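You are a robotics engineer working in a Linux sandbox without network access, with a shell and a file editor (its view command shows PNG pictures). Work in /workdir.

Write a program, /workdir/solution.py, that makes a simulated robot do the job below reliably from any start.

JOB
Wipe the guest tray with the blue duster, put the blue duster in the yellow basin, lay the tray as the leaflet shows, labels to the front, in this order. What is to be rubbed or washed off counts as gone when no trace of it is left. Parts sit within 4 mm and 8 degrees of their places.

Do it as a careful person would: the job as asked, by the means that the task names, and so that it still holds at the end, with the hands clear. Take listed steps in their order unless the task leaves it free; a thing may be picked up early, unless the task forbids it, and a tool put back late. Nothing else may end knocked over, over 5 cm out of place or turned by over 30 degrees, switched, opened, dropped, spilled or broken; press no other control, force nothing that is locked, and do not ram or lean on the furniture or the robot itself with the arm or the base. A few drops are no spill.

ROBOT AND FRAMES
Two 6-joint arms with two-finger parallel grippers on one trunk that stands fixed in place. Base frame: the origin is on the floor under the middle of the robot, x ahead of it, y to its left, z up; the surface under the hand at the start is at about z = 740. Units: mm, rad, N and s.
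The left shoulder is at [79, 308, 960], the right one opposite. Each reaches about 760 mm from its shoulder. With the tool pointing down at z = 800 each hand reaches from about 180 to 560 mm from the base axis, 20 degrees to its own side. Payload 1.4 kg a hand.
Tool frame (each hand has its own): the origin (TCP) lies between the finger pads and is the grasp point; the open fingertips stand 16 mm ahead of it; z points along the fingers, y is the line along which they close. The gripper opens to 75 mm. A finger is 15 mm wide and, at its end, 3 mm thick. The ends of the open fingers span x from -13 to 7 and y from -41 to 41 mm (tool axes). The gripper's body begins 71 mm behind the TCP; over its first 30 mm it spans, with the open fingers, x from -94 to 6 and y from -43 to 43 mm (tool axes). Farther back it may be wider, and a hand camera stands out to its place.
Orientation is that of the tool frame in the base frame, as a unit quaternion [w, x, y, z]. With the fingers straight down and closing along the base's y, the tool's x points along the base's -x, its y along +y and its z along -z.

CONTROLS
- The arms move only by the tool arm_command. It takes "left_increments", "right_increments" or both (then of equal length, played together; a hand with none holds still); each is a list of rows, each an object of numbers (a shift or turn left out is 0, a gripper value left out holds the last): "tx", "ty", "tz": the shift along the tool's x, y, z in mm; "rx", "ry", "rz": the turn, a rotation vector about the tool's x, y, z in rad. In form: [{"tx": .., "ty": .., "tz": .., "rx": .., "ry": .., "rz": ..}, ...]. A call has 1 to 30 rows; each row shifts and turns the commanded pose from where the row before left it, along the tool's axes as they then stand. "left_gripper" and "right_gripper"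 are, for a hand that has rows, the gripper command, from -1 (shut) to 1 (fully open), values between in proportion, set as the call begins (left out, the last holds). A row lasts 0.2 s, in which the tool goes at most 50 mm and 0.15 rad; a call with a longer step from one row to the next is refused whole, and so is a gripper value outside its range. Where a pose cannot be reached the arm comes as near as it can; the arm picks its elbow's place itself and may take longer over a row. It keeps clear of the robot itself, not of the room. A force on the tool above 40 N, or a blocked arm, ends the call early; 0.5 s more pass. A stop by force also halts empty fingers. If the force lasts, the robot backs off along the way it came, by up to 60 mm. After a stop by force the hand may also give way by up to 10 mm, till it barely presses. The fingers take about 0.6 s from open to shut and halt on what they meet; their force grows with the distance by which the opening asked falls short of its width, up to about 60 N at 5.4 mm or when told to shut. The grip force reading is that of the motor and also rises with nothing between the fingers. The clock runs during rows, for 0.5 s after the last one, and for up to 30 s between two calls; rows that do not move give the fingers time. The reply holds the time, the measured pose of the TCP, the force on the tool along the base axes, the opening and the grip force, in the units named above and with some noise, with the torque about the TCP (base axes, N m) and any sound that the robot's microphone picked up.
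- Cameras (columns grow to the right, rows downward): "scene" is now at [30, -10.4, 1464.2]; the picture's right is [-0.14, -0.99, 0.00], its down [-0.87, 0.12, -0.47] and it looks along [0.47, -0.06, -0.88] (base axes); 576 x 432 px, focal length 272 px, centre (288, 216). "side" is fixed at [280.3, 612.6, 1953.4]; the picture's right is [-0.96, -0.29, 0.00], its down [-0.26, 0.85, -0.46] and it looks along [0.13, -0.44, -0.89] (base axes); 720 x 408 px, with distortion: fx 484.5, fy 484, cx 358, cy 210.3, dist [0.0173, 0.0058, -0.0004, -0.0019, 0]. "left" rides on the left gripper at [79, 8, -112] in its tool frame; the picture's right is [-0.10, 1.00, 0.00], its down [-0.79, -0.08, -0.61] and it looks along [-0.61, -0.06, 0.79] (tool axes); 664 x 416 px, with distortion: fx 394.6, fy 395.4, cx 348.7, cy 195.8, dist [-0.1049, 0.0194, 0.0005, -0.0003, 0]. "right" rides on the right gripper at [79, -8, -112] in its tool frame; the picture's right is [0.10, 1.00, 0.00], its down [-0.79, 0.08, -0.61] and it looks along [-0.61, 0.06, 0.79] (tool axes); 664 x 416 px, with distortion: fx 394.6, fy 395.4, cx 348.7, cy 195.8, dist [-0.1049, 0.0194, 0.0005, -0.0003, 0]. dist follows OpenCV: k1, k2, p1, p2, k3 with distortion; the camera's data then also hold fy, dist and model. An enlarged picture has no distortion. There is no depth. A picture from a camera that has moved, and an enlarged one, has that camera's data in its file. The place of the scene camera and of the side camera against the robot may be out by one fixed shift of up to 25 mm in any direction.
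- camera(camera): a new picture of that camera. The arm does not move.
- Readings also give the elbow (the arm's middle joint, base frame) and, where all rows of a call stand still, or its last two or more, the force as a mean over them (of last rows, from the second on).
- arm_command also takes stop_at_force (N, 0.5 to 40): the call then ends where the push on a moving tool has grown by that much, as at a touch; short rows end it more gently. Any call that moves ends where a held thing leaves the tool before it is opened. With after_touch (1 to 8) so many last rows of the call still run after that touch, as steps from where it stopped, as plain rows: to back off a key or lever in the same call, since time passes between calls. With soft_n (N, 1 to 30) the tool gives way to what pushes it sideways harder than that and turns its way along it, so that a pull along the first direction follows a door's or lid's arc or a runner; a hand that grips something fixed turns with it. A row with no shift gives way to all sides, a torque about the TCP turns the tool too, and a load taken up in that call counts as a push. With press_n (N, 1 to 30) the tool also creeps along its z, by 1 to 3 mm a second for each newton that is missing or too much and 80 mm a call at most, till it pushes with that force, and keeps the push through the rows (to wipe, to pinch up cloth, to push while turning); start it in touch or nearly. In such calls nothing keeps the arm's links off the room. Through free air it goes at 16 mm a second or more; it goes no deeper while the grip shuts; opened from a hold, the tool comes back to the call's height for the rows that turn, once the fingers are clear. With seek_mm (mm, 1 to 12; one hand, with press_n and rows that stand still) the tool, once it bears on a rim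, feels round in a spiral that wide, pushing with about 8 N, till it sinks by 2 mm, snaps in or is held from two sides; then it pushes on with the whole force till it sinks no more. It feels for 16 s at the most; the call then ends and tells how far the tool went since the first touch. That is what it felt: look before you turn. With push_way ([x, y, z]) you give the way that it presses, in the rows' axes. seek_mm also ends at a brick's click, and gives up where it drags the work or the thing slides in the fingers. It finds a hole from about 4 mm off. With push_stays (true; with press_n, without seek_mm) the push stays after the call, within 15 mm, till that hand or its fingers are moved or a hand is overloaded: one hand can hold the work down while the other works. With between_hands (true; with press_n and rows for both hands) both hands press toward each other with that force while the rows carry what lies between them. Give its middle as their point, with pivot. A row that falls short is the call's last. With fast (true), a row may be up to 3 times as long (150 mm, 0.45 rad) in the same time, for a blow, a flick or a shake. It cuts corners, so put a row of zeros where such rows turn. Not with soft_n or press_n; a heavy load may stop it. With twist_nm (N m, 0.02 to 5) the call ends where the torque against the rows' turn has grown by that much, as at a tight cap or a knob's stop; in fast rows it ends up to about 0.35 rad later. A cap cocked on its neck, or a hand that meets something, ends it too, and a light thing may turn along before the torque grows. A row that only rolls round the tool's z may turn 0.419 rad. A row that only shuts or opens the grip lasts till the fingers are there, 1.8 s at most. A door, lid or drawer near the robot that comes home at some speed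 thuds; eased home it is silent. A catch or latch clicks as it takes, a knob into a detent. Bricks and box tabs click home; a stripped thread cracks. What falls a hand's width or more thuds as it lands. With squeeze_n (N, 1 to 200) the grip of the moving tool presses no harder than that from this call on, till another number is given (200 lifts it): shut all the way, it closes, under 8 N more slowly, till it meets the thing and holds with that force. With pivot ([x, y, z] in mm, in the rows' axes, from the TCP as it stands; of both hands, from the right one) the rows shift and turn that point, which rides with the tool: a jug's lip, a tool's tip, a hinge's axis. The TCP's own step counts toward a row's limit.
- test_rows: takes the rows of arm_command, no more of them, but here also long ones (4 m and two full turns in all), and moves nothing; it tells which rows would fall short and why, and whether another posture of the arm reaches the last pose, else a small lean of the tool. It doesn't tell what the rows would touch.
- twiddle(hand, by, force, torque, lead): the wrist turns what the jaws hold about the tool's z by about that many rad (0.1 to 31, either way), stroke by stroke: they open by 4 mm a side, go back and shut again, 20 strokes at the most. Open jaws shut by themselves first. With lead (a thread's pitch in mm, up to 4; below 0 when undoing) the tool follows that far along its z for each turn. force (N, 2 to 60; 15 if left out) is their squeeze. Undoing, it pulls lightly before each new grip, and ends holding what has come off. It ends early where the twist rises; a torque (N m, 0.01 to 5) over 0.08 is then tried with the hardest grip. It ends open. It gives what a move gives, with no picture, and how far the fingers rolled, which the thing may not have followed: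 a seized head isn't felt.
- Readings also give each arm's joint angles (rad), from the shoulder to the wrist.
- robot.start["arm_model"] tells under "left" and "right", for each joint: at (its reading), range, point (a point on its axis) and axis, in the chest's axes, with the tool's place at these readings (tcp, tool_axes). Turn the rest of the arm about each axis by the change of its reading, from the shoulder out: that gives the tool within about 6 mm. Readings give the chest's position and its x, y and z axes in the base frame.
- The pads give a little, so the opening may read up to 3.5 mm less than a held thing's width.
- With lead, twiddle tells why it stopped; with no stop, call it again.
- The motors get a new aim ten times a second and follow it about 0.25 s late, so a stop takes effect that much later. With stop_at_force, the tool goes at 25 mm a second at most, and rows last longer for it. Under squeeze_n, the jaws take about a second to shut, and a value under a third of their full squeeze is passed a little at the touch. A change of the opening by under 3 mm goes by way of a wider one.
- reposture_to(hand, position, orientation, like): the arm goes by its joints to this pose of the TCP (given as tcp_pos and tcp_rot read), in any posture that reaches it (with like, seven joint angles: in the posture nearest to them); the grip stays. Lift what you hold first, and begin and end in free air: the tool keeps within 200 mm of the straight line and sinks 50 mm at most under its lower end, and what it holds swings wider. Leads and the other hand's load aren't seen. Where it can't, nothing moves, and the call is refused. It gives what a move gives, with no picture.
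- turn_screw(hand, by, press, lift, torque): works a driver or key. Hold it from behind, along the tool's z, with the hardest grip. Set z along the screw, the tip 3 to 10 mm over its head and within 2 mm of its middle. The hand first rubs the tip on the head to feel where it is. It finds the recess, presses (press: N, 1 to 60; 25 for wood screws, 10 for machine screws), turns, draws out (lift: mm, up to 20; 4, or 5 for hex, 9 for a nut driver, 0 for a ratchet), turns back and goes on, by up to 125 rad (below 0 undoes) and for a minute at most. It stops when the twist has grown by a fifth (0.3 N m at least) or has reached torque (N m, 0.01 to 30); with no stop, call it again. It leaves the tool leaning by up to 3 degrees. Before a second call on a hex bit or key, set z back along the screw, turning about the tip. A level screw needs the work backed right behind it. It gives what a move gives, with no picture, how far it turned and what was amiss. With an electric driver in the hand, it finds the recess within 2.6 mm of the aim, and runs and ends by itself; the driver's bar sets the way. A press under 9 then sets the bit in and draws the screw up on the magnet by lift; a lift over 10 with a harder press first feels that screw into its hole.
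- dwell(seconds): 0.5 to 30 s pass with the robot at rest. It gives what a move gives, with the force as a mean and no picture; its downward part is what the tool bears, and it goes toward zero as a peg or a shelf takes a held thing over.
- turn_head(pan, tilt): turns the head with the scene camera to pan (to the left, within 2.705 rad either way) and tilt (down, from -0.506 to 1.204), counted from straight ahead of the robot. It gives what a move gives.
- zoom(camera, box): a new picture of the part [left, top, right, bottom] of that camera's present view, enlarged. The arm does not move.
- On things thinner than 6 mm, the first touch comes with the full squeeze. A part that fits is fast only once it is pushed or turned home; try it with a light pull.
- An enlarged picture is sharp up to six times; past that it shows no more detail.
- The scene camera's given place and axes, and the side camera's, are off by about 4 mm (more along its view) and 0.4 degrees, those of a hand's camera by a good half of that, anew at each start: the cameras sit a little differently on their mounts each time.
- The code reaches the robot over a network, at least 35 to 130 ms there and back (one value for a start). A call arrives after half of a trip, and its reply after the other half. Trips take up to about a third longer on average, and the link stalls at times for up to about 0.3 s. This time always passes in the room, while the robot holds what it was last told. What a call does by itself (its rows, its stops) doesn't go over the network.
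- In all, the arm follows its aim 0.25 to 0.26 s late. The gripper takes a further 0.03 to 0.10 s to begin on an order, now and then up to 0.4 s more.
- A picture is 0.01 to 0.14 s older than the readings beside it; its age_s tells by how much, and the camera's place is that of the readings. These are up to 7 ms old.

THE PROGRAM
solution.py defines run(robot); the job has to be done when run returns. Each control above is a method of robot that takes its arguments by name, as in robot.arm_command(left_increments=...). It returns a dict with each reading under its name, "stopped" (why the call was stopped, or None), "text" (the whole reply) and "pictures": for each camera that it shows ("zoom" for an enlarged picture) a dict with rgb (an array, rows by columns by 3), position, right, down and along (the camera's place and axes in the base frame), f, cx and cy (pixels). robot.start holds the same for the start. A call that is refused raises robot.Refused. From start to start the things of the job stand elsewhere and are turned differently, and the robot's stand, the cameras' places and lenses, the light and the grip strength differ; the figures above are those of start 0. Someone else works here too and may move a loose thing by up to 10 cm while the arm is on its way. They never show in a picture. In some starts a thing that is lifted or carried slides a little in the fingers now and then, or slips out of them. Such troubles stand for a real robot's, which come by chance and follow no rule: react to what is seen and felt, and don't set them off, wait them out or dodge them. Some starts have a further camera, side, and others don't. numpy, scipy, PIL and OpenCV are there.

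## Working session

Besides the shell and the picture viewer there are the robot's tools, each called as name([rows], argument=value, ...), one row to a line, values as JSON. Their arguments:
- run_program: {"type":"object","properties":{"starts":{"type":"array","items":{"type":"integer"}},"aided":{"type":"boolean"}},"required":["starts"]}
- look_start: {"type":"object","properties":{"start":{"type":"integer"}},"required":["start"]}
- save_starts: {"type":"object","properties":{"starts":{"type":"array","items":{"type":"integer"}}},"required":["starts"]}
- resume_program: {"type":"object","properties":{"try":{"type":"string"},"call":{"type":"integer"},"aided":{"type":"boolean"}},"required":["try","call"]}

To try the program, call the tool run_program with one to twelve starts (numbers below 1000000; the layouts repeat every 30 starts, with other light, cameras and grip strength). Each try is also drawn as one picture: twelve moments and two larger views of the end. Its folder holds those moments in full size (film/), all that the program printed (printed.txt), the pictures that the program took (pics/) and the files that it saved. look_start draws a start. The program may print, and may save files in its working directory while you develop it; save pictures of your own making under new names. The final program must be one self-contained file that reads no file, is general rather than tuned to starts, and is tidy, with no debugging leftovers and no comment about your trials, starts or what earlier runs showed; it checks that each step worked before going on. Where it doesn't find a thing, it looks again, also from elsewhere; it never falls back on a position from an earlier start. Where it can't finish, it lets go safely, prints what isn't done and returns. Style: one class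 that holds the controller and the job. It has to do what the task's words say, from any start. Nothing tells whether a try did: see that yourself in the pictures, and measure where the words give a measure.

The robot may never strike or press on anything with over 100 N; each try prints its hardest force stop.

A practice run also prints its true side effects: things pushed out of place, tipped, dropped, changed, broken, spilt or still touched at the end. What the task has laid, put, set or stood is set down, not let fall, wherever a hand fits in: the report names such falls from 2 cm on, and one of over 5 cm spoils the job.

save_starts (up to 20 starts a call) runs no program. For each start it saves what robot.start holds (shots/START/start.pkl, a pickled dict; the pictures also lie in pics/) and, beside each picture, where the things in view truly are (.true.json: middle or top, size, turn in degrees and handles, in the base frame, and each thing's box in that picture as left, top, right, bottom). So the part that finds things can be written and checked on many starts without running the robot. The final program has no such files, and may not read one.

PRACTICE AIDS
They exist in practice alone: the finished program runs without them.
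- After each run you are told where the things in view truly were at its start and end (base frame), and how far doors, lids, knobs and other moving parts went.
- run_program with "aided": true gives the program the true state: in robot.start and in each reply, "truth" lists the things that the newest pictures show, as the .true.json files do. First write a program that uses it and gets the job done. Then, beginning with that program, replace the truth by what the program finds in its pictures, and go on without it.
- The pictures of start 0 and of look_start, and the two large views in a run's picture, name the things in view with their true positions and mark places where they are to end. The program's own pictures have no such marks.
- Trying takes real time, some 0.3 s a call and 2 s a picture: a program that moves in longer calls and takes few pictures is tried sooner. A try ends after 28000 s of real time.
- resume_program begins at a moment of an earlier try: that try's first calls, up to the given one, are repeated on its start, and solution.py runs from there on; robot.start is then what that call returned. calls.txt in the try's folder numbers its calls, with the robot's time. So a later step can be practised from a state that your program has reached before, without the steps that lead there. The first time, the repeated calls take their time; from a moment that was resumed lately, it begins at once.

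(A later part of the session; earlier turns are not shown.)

```bash
cd /workdir && wc -l dev/*.py && cat build.sh
```

```text
   180 dev/arm.py
    73 dev/cloth.py
   386 dev/ctl.py
    32 dev/ctl_job.py
   358 dev/ctl_lay.py
   103 dev/ctl_wipe.py
    24 dev/data.py
   218 dev/debug.py
   257 dev/detect.py
   104 dev/geom.py
    41 dev/kin.py
   139 dev/labels.py
     6 dev/load.py
   212 dev/parts.py
   448 dev/plan.py
   107 dev/shapes.py
    97 dev/track.py
    24 dev/views.py
   236 dev/vision.py
    21 dev/viz.py
  3066 total
#!/bin/bash
# usage: build.sh [extra files...]  -> solution.py
cd /workdir/dev; F=""
for f in geom shapes parts vision detect labels cloth arm track plan ctl ctl_wipe ctl_lay ctl_job; do [ -f $f.py ] && F="$F $f.py"; done
cat $F > ../solution.py; cd ..; for f in "$@"; do cat $f >> solution.py; done; python3 -m py_compile solution.py && wc -l solution.py; rm -rf __pycache__
```

```bash
cd /workdir && cat dev/ctl.py
```

```text
# ---------------------------------------------------------------- the controller

ROW_KEYS = ("tx", "ty", "tz", "rx", "ry", "rz")
TRAY_DOUBT = 0.3


def tolerances(sideways, height, lean, turn):
    """Weights under which a miss by one of these amounts counts as one."""
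    return np.diag(1 / np.array([sideways, sideways, height, lean, lean, turn]))


class GuestTray:
    """Controls the two arms and the cameras, and does the job with them."""

    def __init__(self, robot):
        self.robot = robot
        self.arms = [make_arm(name, robot.start) for name in SIDES]
        self.things = make_things()
        self.tray, self.leaflet, self.basin, self.duster = (self.things[row[0]] for row in FIXTURES)
        self.parts = [self.things[row[0]] for row in LAYOUT]
        self.head = self.region = None
        self.wiped = self.disturbed = False

    def standing(self, *without):
        """The things whose places are known and that no hand holds."""
        without = [id(thing) for thing in (*without, *(arm.held for arm in self.arms))]
        return [thing for thing in self.things.values() if thing.T is not None and id(thing) not in without]

    def obstacles(self, *without):
        return self.standing(*without) + [PLATE]

    # ------------------------------------------------------------ moving

    def note(self, reply):
        for arm in self.arms:
            note_joints(arm, read_joints(reply, arm.name))
            arm.gap = reply[arm.name + "_finger_gap"]
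        return reply

    def send(self, arm, poses, opening=None, **options):
        """Commands a run of poses, one row each, and tells whether the arm was let finish it."""
        rows = []
        for T in poses:
            for step in tool_line(arm.command, T, 48.0, 0.145):
                rows.append(dict(zip(ROW_KEYS, row_between(arm.command, step).tolist())))
                arm.command = step
        if opening is not None:
            arm.opening = float(np.clip(opening, 0, FULL_OPENING))
            options[arm.name + "_gripper"] = 2 * arm.opening / FULL_OPENING - 1
        for first in range(0, len(rows), 30):
            options[arm.name + "_increments"] = rows[first:first + 30]
            reply = self.note(self.robot.arm_command(**options))
            if reply["stopped"] or "out of reach" in reply["text"]:
                break
        else:
            if np.linalg.norm(arm.command[:3, 3] - tool_pose(arm.side, arm.q)[:3, 3]) < 35:
                return True
        arm.command, arm.in_step = tool_pose(arm.side, arm.q + arm.sag), False
        return False

    def get_in_step(self, arm):
        """Makes the commanded pose known again, and bends the elbow if it has come too straight."""
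        q = arm.q + SAG + max(JOINT_LOW[2] - arm.q[2], 0) * np.array([0, -0.9, 1.5, -0.6, 0, 0])
        T = tool_pose(arm.side, q)
        x, y, z, w = Rotation.from_matrix(T[:3, :3]).as_quat().tolist()
        try:
            self.note(self.robot.reposture_to(hand=arm.name, position=T[:3, 3].tolist(), orientation=[w, x, y, z],
                                              like=robot_joints(arm.side, q).tolist()))
            arm.command, arm.in_step, arm.sag = T, True, SAG.copy()
        except self.robot.Refused:
            arm.command = tool_pose(arm.side, arm.q + SAG)

    def follow(self, arm, legs, speed=180.0, free=True, **options):
        """Moves along paths of readings, one after another. In free air it has to arrive, and learns the sag."""
        steps = [arm.q[None]]
        for leg in legs:
            if len(leg) and np.abs(leg - steps[-1][-1]).max() > 0.0015:
                steps.append(paced(arm.side, np.vstack([steps[-1][-1], leg]), speed))
        aims, way = aims_for(arm, np.vstack(steps[1:] or steps))
        finished = self.send(arm, tool_pose(arm.side, aims), **options)
        ends = tool_pose(arm.side, np.array([steps[-1][-1], arm.q]))[:, :3, 3]
        if free and np.linalg.norm(ends[0] - ends[1]) > 13:
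            return False
        if finished and free and arm.in_step:
            arm.sag += 0.25 * np.abs(way) * np.clip(aims[-1] - way * FRICTION - arm.sag - arm.q, -0.012, 0.012)
        return finished

    def line(self, arm, T, speed=90.0, **options):
        """Moves the tool straight towards a pose, as far as the arm reaches."""
        return self.follow(arm, [reachable_part(arm, tool_line(true_tool(arm), T, 8.0, 0.05))], speed, **options)

    def lower(self, arm, T, speed=90.0, **options):
        """Moves the tool to above a pose, at about its present height, and then straight down to it."""
        q = readings_for(arm, T, JOINT_LOW[2] - 0.03)
        return self.follow(arm, [ascent(arm, q, underside(arm, arm.q) - 12)[::-1]], speed, **options)

    def rise(self, arm, level=CLEAR_HEIGHT):
        """Lifts the hand and its load straight up, above a level."""
        if underside(arm, arm.q) < level - 3:
            self.follow(arm, [ascent(arm, arm.q, level)], 110.0, free=False)
        if not arm.in_step:
            self.get_in_step(arm)

    def travel(self, arm, goal, **options):
        """Takes the arm, over all things, to these readings; the other arm makes way first."""
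        if goal is None or not np.isfinite(goal).all():
            return False
        for other in self.arms:
            if other is not arm:
                self.park(other)
        if not arm.in_step:
            self.rise(arm)
        out = self.parking_way(arm)[::-1] if arm.parked else arm.q[None]
        arm.parked = False
        up, over, down = route(arm, out[-1], goal, self.obstacles())
        legs = [np.vstack([out, up]), over, down]
        return self.follow(arm, [np.vstack(legs[:2]), down] if len(out) > 1 else legs, **options)

    @staticmethod
    def parking_way(arm):
        """Out of the head's view, with the arm drawn in while it passes the side."""
        return np.array([TUCKED - [0.6, 0, 0, 0, 0, 0], TUCKED, PARKED]) * [arm.side, 1, 1, 1, 1, 1]

    def park(self, arm):
        """Takes an empty hand aside. What the other arm does may change the command that it holds there."""
        for _ in range(3):
            if not arm.parked and not arm.held:
                if not arm.in_step:
                    self.rise(arm)
                way = self.parking_way(arm)
                up, over, down = route(arm, arm.q, way[0], self.obstacles())
                arm.parked = self.follow(arm, [up, np.vstack([over, down, way])], 210.0)
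                arm.in_step = False

    def settle(self, arm, goal, point, weights, tries=4):
        """Moves the fewest joints till the weighted miss, at a point of the tool, is below one."""
        for attempt in range(tries):
            tool = true_tool(arm)
            at = apply(tool, point)
            miss = weights @ np.r_[apply(goal, point) - at, between(tool, goal)[3:]]
            if np.linalg.norm(miss) < 1:
                return attempt
            step = least_joints(weights @ joint_rates(arm.side, arm.q, at), miss)
            step *= 0.12 / max(np.abs(step).max(), 0.12)
            if not self.follow(arm, [np.clip(arm.q + step, JOINT_LOW, JOINT_HIGH)[None]], 60.0):
                break
        return tries

    def set_fingers(self, arm, opening, **options):
        self.send(arm, [arm.command] * 2, opening, **options)

    # ------------------------------------------------------------ seeing

    def overview(self, points=None):
        """An enlarged picture from the head, put together from tiles, of these points or the table."""
        size, tile = np.array(self.head.rgb.shape[1::-1]), np.array([144, 108])
        low, high = np.array([0, 45]), np.array([size[0], 369])
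        if points is not None:
            pixels = np.clip(project(self.head, points)[0], 0, size)
            low, high = pixels.min(0), pixels.max(0)
        counts = np.maximum(np.ceil((high - low) / tile), 1).astype(int)
        corner = np.clip((low + high - counts * tile) // 2, 0, size - counts * tile).astype(int)
        tiles = [[self.robot.zoom(camera="scene", box=np.r_[corner + tile * (i, j), corner + tile * (i + 1, j + 1)].tolist())
                  ["pictures"]["zoom"] for i in range(counts[0])] for j in range(counts[1])]
        rgb = np.vstack([np.hstack([picture["rgb"] for picture in row]) for row in tiles])
        return make_view({**tiles[0][0], "rgb": rgb}, self.head.T)

    def look(self, arm, sought=None):
        """A picture from the hand. It is placed by the things in it, and corrects their poses in turn.

        Its clarity tells, by name, how well each thing in view showed. If one is plainly not there,
        the table counts as disturbed until the next survey.
        """
        rows, columns = self.robot.start["pictures"][arm.name]["rgb"].shape[:2]
        view = make_view(self.robot.zoom(camera=arm.name, box=[0, 0, columns, rows])["pictures"]["zoom"], None)
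        view.blinds.append(Record(T=true_tool(arm), shape=hand_shape(arm.gap)))
        view.screens, view.clarity = self.standing() + view.blinds, {}
        if arm.held is not None:
            view.screens.append(Record(T=true_tool(arm) @ arm.grip, shape=arm.held.shape))
        landmarks = self.standing(self.duster, self.leaflet)
        view.agreement = locate_camera(arm, view, landmarks)
        for thing, own in zip(landmarks, view.agreement.each):
            outlook = view.T[:3, 3] - middle_of(thing)
            if own.count > 20 and (thing is sought or outlook[2] > 0.3 * np.linalg.norm(outlook)):
                view.clarity[thing.name] = self.update(view, thing, own, thing is sought)
                if view.clarity[thing.name] < 0.25 and own.count > 45 and arm.calibrated and thing.alarms < 2:
                    thing.alarms += 1
                    self.disturbed = True
        return view

    def update(self, view, thing, own, sought):
        """Takes over a thing's own fit, or a wider one if that is better; tells how clearly the thing showed."""
        shape, placed = thing.shape, view.agreement.placed
        clear = own.support > 0.55 * shape.crisp
        if thing is not self.tray and clear and placed:
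            self.correct(thing, own.T @ inv(thing.T), max(own.doubt, 0.6))
        plain = own.count > 45 and not any(arm.held for arm in self.arms)
        weak = not clear and (sought or plain) or sought and own.support < 0.85 and shape.radius > 90
        if thing is not self.tray and weak and (placed or view.agreement.count < 2 * own.count):
            wider = refit(view, thing, view.screens, 7.0)
            if wider.count > 0.7 * own.count and wider.support > 0.75 * shape.crisp and outweighs(wider, own, shape, 0.03):
                self.correct(thing, wider.motion, 2.5)
                own = wider
        return own.support / shape.crisp

    def calibrate(self, arm):
        """Looks at the tray with the wrist turned in several ways, to learn the arm's errors."""
        places = apply(self.tray.T, [[x, y, 0] for x in (-130, 0, 130) for y in (-80, 0, 80)])
        place = min(places, key=lambda place: abs(radius_from(arm, place) - 340) - place[0] / 4)
        for _ in range(0 if arm.calibrated else 2):
            good = 0
            for tilt, spin in ((0.0, 1.2), (0.45, 0.0), (0.0, -1.2)):
                swing = np.arctan2(place[1] - 300 * arm.side, place[0] - 60)
                tool = pose(rz(swing) @ ry(np.pi - tilt) @ rz(spin), place)
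                self.travel(arm, viewpoint(arm, place, self.obstacles(), tool))
                good += self.look(arm).agreement.support > 0.48
            if good == 3:
                break
            self.survey()
        arm.calibrated = True

    def riders(self, thing):
        """The parts that sit in their places in a thing."""
        return [part for part in self.parts if part.holder is thing and part.T is not None and thing.T is not None
                and not any(part is arm.held for arm in self.arms)
                and np.linalg.norm(part.T[:3, 3] - home_pose(part)[:3, 3]) < 15]

    def correct(self, thing, motion, doubt):
        """Moves what is known of a thing's pose, and that of all that sits in it."""
        for rider in self.riders(thing):
            self.correct(rider, motion, max(rider.doubt, doubt))
        thing.T, thing.doubt = squared(motion @ thing.T), TRAY_DOUBT if thing is self.tray else doubt

    def unsettle(self, thing, doubt=2.0):
        """Notes that a thing, and all that sits in it, may have been moved a little."""
        if thing is not self.tray and thing.T is not None:
            self.correct(thing, np.eye(4), max(thing.doubt, doubt))

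    def read(self, view, thing, screens):
        read_label(view, thing, screens, thing.shape is BOTTLE and self.in_place(thing, 4.0) and label_known(thing))

    def sight(self, arm, thing, doubt=3.0):
        """Looks at a standing thing from the hand; if it is in view but does not show, forgets its pose."""
        self.unsettle(thing, doubt)
        view = self.look(arm, thing)
        clarity = duster_share(view, thing) if thing is self.duster else view.clarity.get(thing.name)
        if clarity is not None and clarity < 0.5:
            thing.missed_at.append(middle_of(thing))
            forget(thing)
        elif clarity is not None:
            self.read(view, thing, view.screens)
        return thing.T is not None

    def visit(self, thing, **options):
        """Takes the nearer hand to where it sees a thing, and looks at it."""
        arm = nearest(self.arms, middle_of(thing))
        self.calibrate(arm)
        return (thing.T is not None and self.travel(arm, viewpoint(arm, middle_of(thing), self.obstacles(), **options))
                and self.sight(arm, thing))

    def first_survey(self):
        """Turns the head to the table, corrects its camera by the tray, and finds everything."""
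        for arm in self.arms:
            self.park(arm)
        for pan in (0.1 + 0.4 * self.robot.start["head pan, tilt"][0], 0.0, 0.35, -0.3):
            self.robot.turn_head(pan=pan, tilt=1.05)
            picture = self.robot.camera(camera="scene")["pictures"]["scene"]
            self.head = make_view(picture, given_pose(picture))
            view = self.overview()
            find_tray(view, colour_maps(view), self.tray)
            if self.tray.T is not None:
                self.head.T, self.tray.doubt = view.T, TRAY_DOUBT
                find_leaflet(view, self.leaflet)
                self.survey(view)
                outlines = [apply(thing.T, thing.shape.skin[:, :3]) for thing in self.standing(self.leaflet)]
                self.region = ConvexHull(np.vstack(outlines)[:, :2]).equations
                self.search()
                return True
        return False

    def survey(self, view=None):
        """Checks from the head that everything is where it is thought to be, and finds what is not."""
        if view is None:
            for arm in self.arms:
                self.park(arm)
            view = self.overview()
        for arm in (arm for arm in self.arms if arm.held):
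            view.blinds += [Record(T=np.eye(4), shape=arm_shape(arm.side, true_joints(arm))),
                            Record(T=true_tool(arm), shape=hand_shape(arm.gap)),
                            Record(T=true_tool(arm) @ arm.grip, shape=arm.held.shape)]
        self.disturbed = False
        for thing in self.standing(self.duster):
            self.check(view, thing)
        for part in self.missing(self.parts):
            if part.tries and part.holder.T is not None:
                self.confirm(view, part, home_pose(part))
        self.find_missing(view, SEARCH_AREA)
        for part in self.parts:
            if part.tries and part.T is not None and upright(part.T) and self.missing([part.holder]):
                below = flat(*part.T[:2, 3], support_level(middle_of(part), self.standing()), heading(part.T))
                if self.confirm(view, part.holder, below @ inv(flat(*part.spot, 0))):
                    part.T = shifted(below, part.holder.shape.floor * UP)
        if not any(arm.held is self.duster for arm in self.arms):
            self.duster.T = find_duster(view, self.standing())
        return view

    def confirm(self, view, thing, T):
        """Gives a missing thing the pose at which it is suspected, if the picture bears that out."""
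        result = fit_level(view, Record(shape=thing.shape, T=T), self.standing() + view.blinds, 2.0)
        if result.count > 25 and result.support > 0.75 * thing.shape.crisp:
            thing.T, thing.doubt = result.motion @ T, 2.5
        return thing.T is not None

    def check(self, view, thing):
        """Compares a thing's pose with the head's picture, which is less exact than one from a hand."""
        screens = self.standing() + view.blinds
        result = refit(view, thing, screens, 0.7 if thing is self.tray else 2.5)
        if result.count < 25:
            return
        if result.support > (0.85 if thing is self.tray else 0.55) * thing.shape.crisp:
            self.read(Record(**{**vars(view), "T": inv(result.motion) @ view.T}), thing, screens)
            change = between(thing.T, result.motion @ thing.T)
            moved = np.linalg.norm(change[:3]) + abs(change[5]) * thing.shape.radius / 2
            if moved > (1.2 if thing is self.tray else 4.0):
                self.correct(thing, result.motion, 2.5)
            elif moved > 2.0:
                self.unsettle(thing)
        elif thing is self.tray:
            self.follow_tray(view, result)
        elif thing.shape is LEAFLET:
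            find_leaflet(view, thing)
        else:
            forget(thing)

    def follow_tray(self, view, unmoved):
        """Finds the tray anew, and takes that over if it shows better there than in the fit where it was."""
        trial = Record(shape=TRAY, T=None)
        find_tray(Record(**vars(view)), colour_maps(view), trial)
        result = trial.T is not None and fit_level(view, trial, self.standing(self.tray) + view.blinds, 1.5)
        if result and outweighs(result, unmoved, TRAY, 0.08):
            T = result.motion @ trial.T
            turn = wrap(heading(T) - heading(self.tray.T), np.pi)
            self.correct(self.tray, flat(*T[:3, 3], heading(self.tray.T) + turn) @ inv(self.tray.T), 2.5)

    def missing(self, things):
        return [thing for thing in things if thing.T is None and not any(thing is arm.held for arm in self.arms)]

    def find_missing(self, view, area):
        maps = self.missing([self.basin] + self.parts) and colour_maps(view, self.standing() + view.blinds)
        for group, tumbled in (([self.basin], False), (self.parts, False), (self.parts, True)):
            sought = self.missing(group)
            if sought:
                find(view, maps, sought, self.standing(self.duster), tumbled, area)
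            for thing in (thing for thing in sought if thing.T is not None):
                read_label(view, thing, self.standing() + view.blinds)

    def search(self):
        """Looks from the hands for what the head has not found: where it was, in the shadows, elsewhere."""
        sought = [thing for thing in self.missing([self.basin] + self.parts) if thing.searches < 3]
        for thing in sought:
            thing.searches += 1
            if thing.last is not None:
                thing.T = thing.last
                self.visit(thing, outlooks=(250 * UP,))
        places = places_within(self.region, 110, 25) + 8 * UP
        places = places[(clearance(places[:, None], 0.0, self.obstacles()) > 5)
                        & (np.minimum(*(radius_from(arm, places) for arm in self.arms)) < 760)]
        hidden_by_parts, hidden_by_leaflet = (
            ~unobstructed(self.head.T[:3, 3], places, np.zeros(len(places)), screens)
            for screens in (self.standing(self.leaflet), self.standing(*self.parts)))
        unseen = 0.03 + hidden_by_parts + 0.1 * hidden_by_leaflet
        near = np.linalg.norm(places[:, None] - places, axis=-1) < 150
        for _ in range(12):
            if not self.missing(sought):
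                break
            k = np.argmax(near @ unseen)
            arm = nearest(self.arms, places[k])
            self.calibrate(arm)
            if self.travel(arm, viewpoint(arm, places[k], self.obstacles())):
                view = self.look(arm)
                self.find_missing(view, places[k, :2, None] + [-220, 220])
                unseen[near[k] & in_frame(view, project(view, places)[0], 30)
                       & unobstructed(view.T[:3, 3], places, np.zeros(len(places)), view.screens)] = 0
            unseen[near[k]] *= 0.3
```

```bash
cd /workdir && cat dev/ctl_lay.py
```

```text
    # ------------------------------------------------------------ taking and putting

    def in_hand(self, arm):
        """The grasp that the arm has, in the form of grasps to choose from."""
        return Record(tools=true_tool(arm)[None], grips=arm.grip[None], widths=np.array([arm.gap]),
                      openings=np.array([arm.gap]), costs=np.zeros(1), leeway=1.0)

    def still_holds(self, arm):
        """Whether the fingers still rest on the thing; if not, its place is no longer known."""
        if arm.held and arm.gap < 0.6 * arm.width:
            forget(arm.held)
            arm.held.last, arm.held = None, None
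        return arm.held is not None

    def approach(self, thing, move):
        """Brings the open hand over a thing, looking twice; returns how far that is from its planned pose."""
        arm, planned, turn = move.arm, thing.T, label_turns(thing)[0]
        self.calibrate(arm)
        top = top_of(thing.shape, planned)
        for near in (False, True):
            if thing.T is None:
                return None
            tool, before = thing.T @ inv(planned) @ move.tool, thing.T
            if near:
                q = readings_for(arm, tool)
                arrived = joint_room(q) > -0.02 and self.travel(
                    arm, ascent(arm, q, underside(arm, q) + top + 22 - tool[2, 3])[-1], opening=move.opening)
            else:
                arrived = self.travel(arm, viewpoint(arm, middle_of(thing), self.obstacles(), tool))
            if (not arrived or not self.sight(arm, thing, 1.5 if near else 3.0) or self.disturbed
                    or thing.holder and move.kind != "borrow" and self.laid(thing)
                    or np.linalg.norm(thing.T[:3, 3] - before[:3, 3]) > (12 if near else 7)
                    or abs(wrap(label_turns(thing)[0] - turn)) > 0.3):
                return None
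        return thing.T @ inv(planned)

    def take(self, thing, move):
        """Closes the hand on a thing, and tells whether it has it."""
        arm, correction = move.arm, self.approach(thing, move)
        if correction is None:
            return False
        tool, width = correction @ move.tool, 10.0 if thing is self.duster else move.width
        if thing is self.duster:
            self.line(arm, shifted(tool, -4 * UP), 60.0, free=False)
        elif self.lower(arm, tool, 70.0):
            self.settle(arm, tool, PAD, tolerances(2.2, 2.2, 0.05, 0.05), 3)
        if thing is self.duster or np.linalg.norm(apply(true_tool(arm), PAD) - apply(tool, PAD)) < 6:
            self.set_fingers(arm, 0.0, squeeze_n=thing.shape.squeeze)
            if 0.6 * width - 1 < arm.gap < width + 8:
                miss = inv(true_tool(arm)) @ tool
                arm.held, arm.width, arm.source, arm.known_grip = thing, arm.gap, thing.T, None
                arm.grip = pose(ry(rotvec(miss[:3, :3])[1]), miss[:3, 3] * [1, 0, 1]) @ move.grip
                return True
            self.set_fingers(arm, arm.gap + 10)
        self.rise(arm)
        self.disturbed = True
        return False

    def fit_grip(self, arm, view):
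        """Finds in the hand's picture how the thing sits between the fingers, and whether it has slid there."""
        tool, shape, fits = true_tool(arm), arm.held.shape, []
        T = tool @ (arm.grip if arm.known_grip is None else arm.known_grip)
        axes = np.kron(np.eye(2), tool[:3, :3])
        for prior in (spread(1.2, 1.2, 1.0, 0.012, 0.02, 0.02), spread(6, 1.5, 7, 0.02, 0.16, 0.03)):
            fits.append(fit(view, [Record(shape=shape, T=T)], view.screens[:-1], apply(tool, PAD), axes @ prior @ axes.T))
        near, wide = fits
        pads = apply(tool, PAD + np.outer([-0.5, 0.5], [0, arm.gap, 0]))
        slid = (wide.support > 0.65 * shape.crisp and wide.count > 0.75 * near.count and outweighs(wide, near, shape, 0.08)
                and clearance(pads, 0.0, [Record(shape=shape, T=wide.motion @ T)]) < 5)
        arm.held.T = (wide if slid else near).motion @ T
        arm.grip = inv(tool) @ arm.held.T
        if slid or arm.known_grip is None:
            arm.known_grip = arm.grip
        return fits

    def inspect(self, arm, move):
        """Looks at the held thing and at its place; false if either is not as the move was planned for."""
        thing = arm.held
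        holder = thing.holder if move.kind == "lay" and thing.holder is not self.tray else None
        if holder:
            self.unsettle(base_of(thing), 1.5)
        view = self.look(arm, holder)
        if thing is self.duster:
            return not self.disturbed
        self.fit_grip(arm, view)
        change = between(move.target @ inv(move.grip), self.aim(thing, move) @ inv(arm.grip))
        return not self.disturbed and np.linalg.norm(change[:3]) < 12 and np.linalg.norm(change[3:]) < 0.2

    @staticmethod
    def aim(thing, move):
        """The move's target, after what has since been seen of the thing's holder and label."""
        if move.kind != "lay":
            return move.target
        home, turns = home_pose(thing), label_turns(thing)
        return home @ pose(rz(turns[0] if len(turns) == 1 else heading(inv(home) @ move.target)))

    def height(self, arm, move):
        """How far the held thing is above its seat."""
        return (true_tool(arm) @ arm.grip - self.aim(arm.held, move))[2, 3]

    def enter(self, arm, move, poses):
        """Leads the held thing into its close-fitting place along these poses, which count from its seat."""
        def tools():
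            return self.aim(arm.held, move) @ poses @ inv(arm.grip)

        self.lower(arm, tools()[0])
        if not self.inspect(arm, move):
            return False
        self.settle(arm, tools()[0], arm.grip[:3, 3], tolerances(1.5, 1.5, 0.04, 0.025), 3)
        path = np.vstack([tool_line(a, b, 4.0, 0.04) for a, b in zip(tools(), tools()[1:])])
        self.follow(arm, [reachable_part(arm, path)], 30.0, free=False)
        return True

    def insert(self, arm, move):
        """Takes the held thing past the rim of its place, by another corner each time that it catches."""
        depth = arm.held.holder.shape.height - arm.held.holder.shape.floor
        options = entries(arm, self.aim(arm.held, move), depth, self.obstacles())
        for poses in (options * 2)[:4]:
            if not self.enter(arm, move, poses) or not self.still_holds(arm):
                return False
            if self.height(arm, move) < max(depth - 8, 7):
                return True
            self.line(arm, shifted(true_tool(arm), (depth + 10 - self.height(arm, move)) * UP), free=False)
        return False

    def line_up(self, arm, move):
        """Holds the thing just above its seat, where nothing drags on it, and brings it to its place.

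        If it fits closely in a holder that has slid on the tray, it draws that back. A cover is
        only held still, as its glass would lean rather than slide.
        """
        thing, lead = arm.held, arm.held.shape.lead
        any_turn = thing.shape.turns == ROUND and thing.label is None
        weights = tolerances(1.2, 2.0, 0.03, 0.1 if any_turn else 1 / thing.shape.radius)
        if not lead:
            self.lower(arm, shifted(self.aim(thing, move), move.drop * UP) @ inv(arm.grip), 70.0)
        for step in range(5):
            if not self.still_holds(arm) or not self.inspect(arm, move):
                return False
            if thing.shape is COVER:
                break
            target = self.aim(thing, move)
            astray = (due_pose(thing) - target)[:3, 3] * [1, 1, 0]
            draws = lead and np.linalg.norm(astray) > 1.7 and step < 4
            aside = astray + unit(astray) * lead.play if draws else astray / 2
            tool = shifted(target, aside + move.drop * UP) @ inv(arm.grip)
            if self.settle(arm, tool, arm.grip[:3, 3], weights, 3) == 0 or step > 0 and not draws:
                break
        return self.height(arm, move) < move.drop + 4.5 and (true_tool(arm) @ arm.grip)[2, 2] > 0.994

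    def put(self, move):
        """Carries the held thing to the move's target and sets it down; false if that did not come about."""
        arm, thing = move.arm, move.arm.held
        miss = between(true_tool(arm) @ arm.grip, move.target)
        if move.kind == "lay" and np.linalg.norm(miss[:3]) < 9 and np.linalg.norm(miss[3:]) < 0.3:
            self.line(arm, shifted(true_tool(arm), (move.drop + miss[2]) * UP), 70.0, free=False)
            done = self.line_up(arm, move)
        else:
            q = readings_for(arm, move.target @ inv(arm.grip))
            level = underside(arm, q) + hover_height(move.target, thing.shape, self.obstacles())
            done = (joint_room(q) > -0.03 and self.travel(arm, ascent(arm, q, level)[-1])
                    and self.still_holds(arm) and self.inspect(arm, move))
            if done and move.kind == "lay":
                done = (not thing.shape.lead or self.insert(arm, move)) and self.line_up(arm, move)
            elif done:
                height = 3.0 if thing is self.duster else -1.0
                self.lower(arm, shifted(move.target, height * UP) @ inv(arm.grip), 55.0, free=False)
        if self.still_holds(arm) and done:
            self.let_go(arm, self.aim(thing, move), move.release)
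        return done

    def let_go(self, arm, T, opening):
        """Opens the hand, lifts it off the thing that now stands at about T, and looks whether it does."""
        thing = arm.held
        miss = between(T, true_tool(arm) @ arm.grip) * [1, 1, 0, 0, 0, 1]
        self.set_fingers(arm, opening)
        if arm.width + 4 < arm.gap < arm.opening - 5:
            self.set_fingers(arm, arm.gap - 3)
        arm.held = None
        loosen_label(thing)
        self.correct(thing, twist(miss * (np.linalg.norm(miss) < 8), T[:3, 3]) @ T @ inv(thing.T), 2.0)
        if thing.holder:
            self.unsettle(base_of(thing))
        self.rise(arm, underside(arm, arm.q) + top_of(thing.shape, T) + 28 - true_tool(arm)[2, 3])
        self.sight(arm, thing, 2.0)

    def give_back(self, arm):
        """Lowers the held thing where it was taken from until it touches, and lets go."""
        for _ in range(3):
            q = readings_for(arm, arm.source @ inv(arm.grip), JOINT_LOW[2])
            level = underside(arm, q) + hover_height(arm.source, arm.held.shape, self.obstacles())
            if self.travel(arm, ascent(arm, q, level)[-1]):
                break
        if self.still_holds(arm):
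            self.lower(arm, shifted(arm.source, 30 * UP) @ inv(arm.grip), free=False)
            self.lower(arm, shifted(arm.source, -UP) @ inv(arm.grip), 30.0, free=False, stop_at_force=6)
            self.let_go(arm, arm.source, arm.gap + 14)

    def hook(self, thing, move):
        """Reaches behind or into a thing, with the shut fingers or with what they hold, and drags it nearer."""
        arm, planned = move.arm, thing.T
        fingers, press = ({}, 0.0) if arm.held else ({"opening": 0.0}, 12.0)
        self.calibrate(arm)
        above = ascent(arm, readings_for(arm, move.tool), top_of(thing.shape, planned) + 20)[-1]
        if (self.travel(arm, above, **fingers) and self.sight(arm, thing) and not self.disturbed
                and np.linalg.norm((thing.T - planned)[:3, 3]) < 8):
            start = shifted(move.tool, (thing.T - planned)[:3, 3])
            self.lower(arm, start, 60.0, free=False)
            for way in (0.1 * move.way, move.way):
                self.line(arm, shifted(start, way - press * UP), 45.0, free=False)
            self.disturbed = True
        self.rise(arm)

    def fetch(self, thing):
        """Drags a thing that is beyond the fingers' reach nearer with a long part, which is then laid again."""
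        arm = nearest(self.arms, middle_of(thing))
        helpers = [part for part in self.standing(thing) if part.holder and part.shape.height > 70
                   and part.shape is not GLASS and radius_from(arm, middle_of(thing)) > 660]
        for helper in sorted(helpers, key=lambda part: radius_from(arm, middle_of(part)) - part.shape.radius * 8):
            borrow = plan_borrow(arm, thing, helper, self.obstacles(thing, helper))
            if borrow:
                if self.take(helper, borrow):
                    load = Record(shape=helper.shape, grip=arm.grip, width=arm.gap)
                    if thing.T is not None and (move := plan_hook(arm, thing, self.obstacles(thing), load)):
                        self.hook(thing, move)
                    self.deliver(arm, Record(kind="lay"))
                return True
        return False

    def nudge(self, thing, move):
        """Slides a thing that the hand has closed on, with all that sits in it, to the move's target."""
        arm, start = move.arm, true_tool(move.arm)
        goal = shifted(move.target @ inv(thing.T) @ start, UP)
        self.line(arm, shifted(start, 0.15 * (goal - start)[:3, 3] + 2 * UP), 30.0, free=False)
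        self.line(arm, goal, 50.0, free=False)
        self.settle(arm, goal, arm.grip[:3, 3], tolerances(1.2, 3.0, 0.05, 1 / thing.shape.radius), 3)
        self.let_go(arm, move.target, move.release)

    # ------------------------------------------------------------ laying the tray

    def in_place(self, thing, slack=1.0):
        """Whether a part sits in its holder, and on the tray, as the leaflet shows, for all that is known."""
        if thing.T is None or thing.holder.T is None or not upright(thing.T):
            return False
        miss = inv(home_pose(thing)) @ thing.T
        askance = np.linalg.norm(miss[:2, 3]) - (1 if thing.shape.lead else 0)
        astray = 0.0 if thing.shape is COVER else np.linalg.norm((thing.T - due_pose(thing))[:2, 3])
        turns = label_turns(thing)
        turn = 0.0 if len(turns) == ROUND else np.abs(wrap(turns - heading(miss))).min()
        return (max(askance, astray) < 2.7 * slack and abs(miss[2, 3]) < 3
                and turn < (0.03 if thing.shape.radius > 90 else 0.075) * slack)

    def ready(self, thing):
        """Whether the holder of a part is there to take it."""
        return thing.holder is self.tray or self.ready(thing.holder) and self.in_place(thing.holder, 6.0)

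    def targets(self, thing):
        """The poses in which a thing would sit as the leaflet shows."""
        return (home_pose(thing) if self.ready(thing) else due_pose(thing)) @ pose(rz(label_turns(thing)))

    def deliver(self, arm, move):
        """Lays what the arm holds in its place, or else sets it down where it can be taken anew."""
        thing = arm.held
        for attempt in range(6):
            if not self.still_holds(arm):
                return
            if self.disturbed:
                self.rise(arm)
                self.survey()
            picks, targets, obstacles, plan = self.in_hand(arm), self.targets(thing), self.obstacles(), None
            if move.kind == "lay" and attempt < 3 and self.ready(thing):
                plan = plan_lay([(arm, picks)], thing.shape, targets, obstacles)
            elif move.kind != "lay" and attempt == 0:
                plan = best_place(arm, thing.shape, picks, move.target[None], obstacles, False)
            if not plan or attempt > 0:
                rival = plan.cost if plan else np.inf
                plan = plan_aside(self.arms, arm, picks, thing, targets, obstacles, self.region, rival) or plan
            if not plan or self.put(plan):
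                break
        if self.still_holds(arm):
            self.give_back(arm)

    def shift(self, thing, ready):
        """Makes the next move with a part, towards its place or else aside; false if none can be planned."""
        targets, obstacles = self.targets(thing), self.obstacles(thing)
        if self.riders(thing) and self.in_place(thing, 10.0):
            move = plan_nudge(self.arms, thing, targets, obstacles)
        else:
            move = plan_move(self.arms, thing, targets, obstacles, self.region, ready)
        if move and move.kind == "hook":
            self.hook(thing, move)
        elif move and self.take(thing, move):
            if move.kind == "nudge":
                self.nudge(thing, move)
            else:
                self.deliver(move.arm, move)
        return move is not None

    def lay(self, thing):
        """One step towards having a part in its place: finding it, reading it, making room, or moving it."""
        thing.tries += 1
        if self.disturbed or thing.T is None:
            self.survey()
            self.search()
        for _ in range(2):
            if thing.T is not None and not label_known(thing):
                self.visit(thing, outlooks=label_outlooks(thing))
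        if thing.T is None or not self.ready(thing) or self.in_place(thing):
            return
        settle_label(thing)
        home = Record(shape=thing.shape, T=home_pose(thing))
        loose = [part for part in self.standing(thing) if part.holder and not self.in_place(part, 6.0)]
        intruders = [part for part in loose if overlap(home, part)]
        if not self.in_place(thing, 10.0):
            intruders += self.riders(thing)
        if thing.tries % 3 == 0 and self.fetch(thing) or not intruders and self.shift(thing, True):
            return
        if not any(self.shift(part, False) for part in intruders or self.hindrances(thing, loose)):
            if not self.fetch(thing):
                self.visit(thing)
                thing.tries += 2

    def hindrances(self, thing, loose):
        """Those loose parts, next to a thing or to its place, without which it could be moved."""
        ends = np.array([middle_of(thing), home_pose(thing)[:3, 3]])
        near = sorted(loose, key=lambda part: np.linalg.norm(ends - middle_of(part), axis=1).min() - part.shape.radius)
        for group in [[part] for part in near[:3]] + [near[:4]]:
            if plan_move(self.arms, thing, self.targets(thing), self.obstacles(thing, *group), self.region):
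                return group
        return []

    def laid(self, thing):
        """Whether a part needs no more work; a glass under its cover moves only with its coaster."""
        return (self.in_place(thing, 1.0 + min(thing.tries, 8) / 20) and (label_known(thing) or thing.tries > 4)
                or thing.shape is GLASS and bool(self.riders(thing)))

    def waiting(self, count):
        """Those of the first parts that can be worked on now; one that has failed often goes last."""
        parts = [part for part in self.parts[:count]
                 if part.tries < 8 + count // 2 and self.ready(part) and not self.laid(part)]
        return sorted(parts, key=lambda part: part.tries // 4)

    def check_labels(self):
        """Looks from the front at those bottles in the stand whose turn the head has not made out."""
        for part in self.parts:
            if part.shape is BOTTLE and self.in_place(part, 4.0) and label_guess(part)[1] > 0.055:
                self.visit(part, outlooks=(190 * UP - 190 * self.tray.T[:3, 1],))

    def lay_tray(self):
        """Lays the parts step by step, and checks all from the head after each step."""
        for count in LAYOUT_STEPS:
            while self.waiting(count):
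                while parts := self.waiting(count):
                    self.lay(parts[0])
                self.survey()
                self.search()
                self.check_labels()
```

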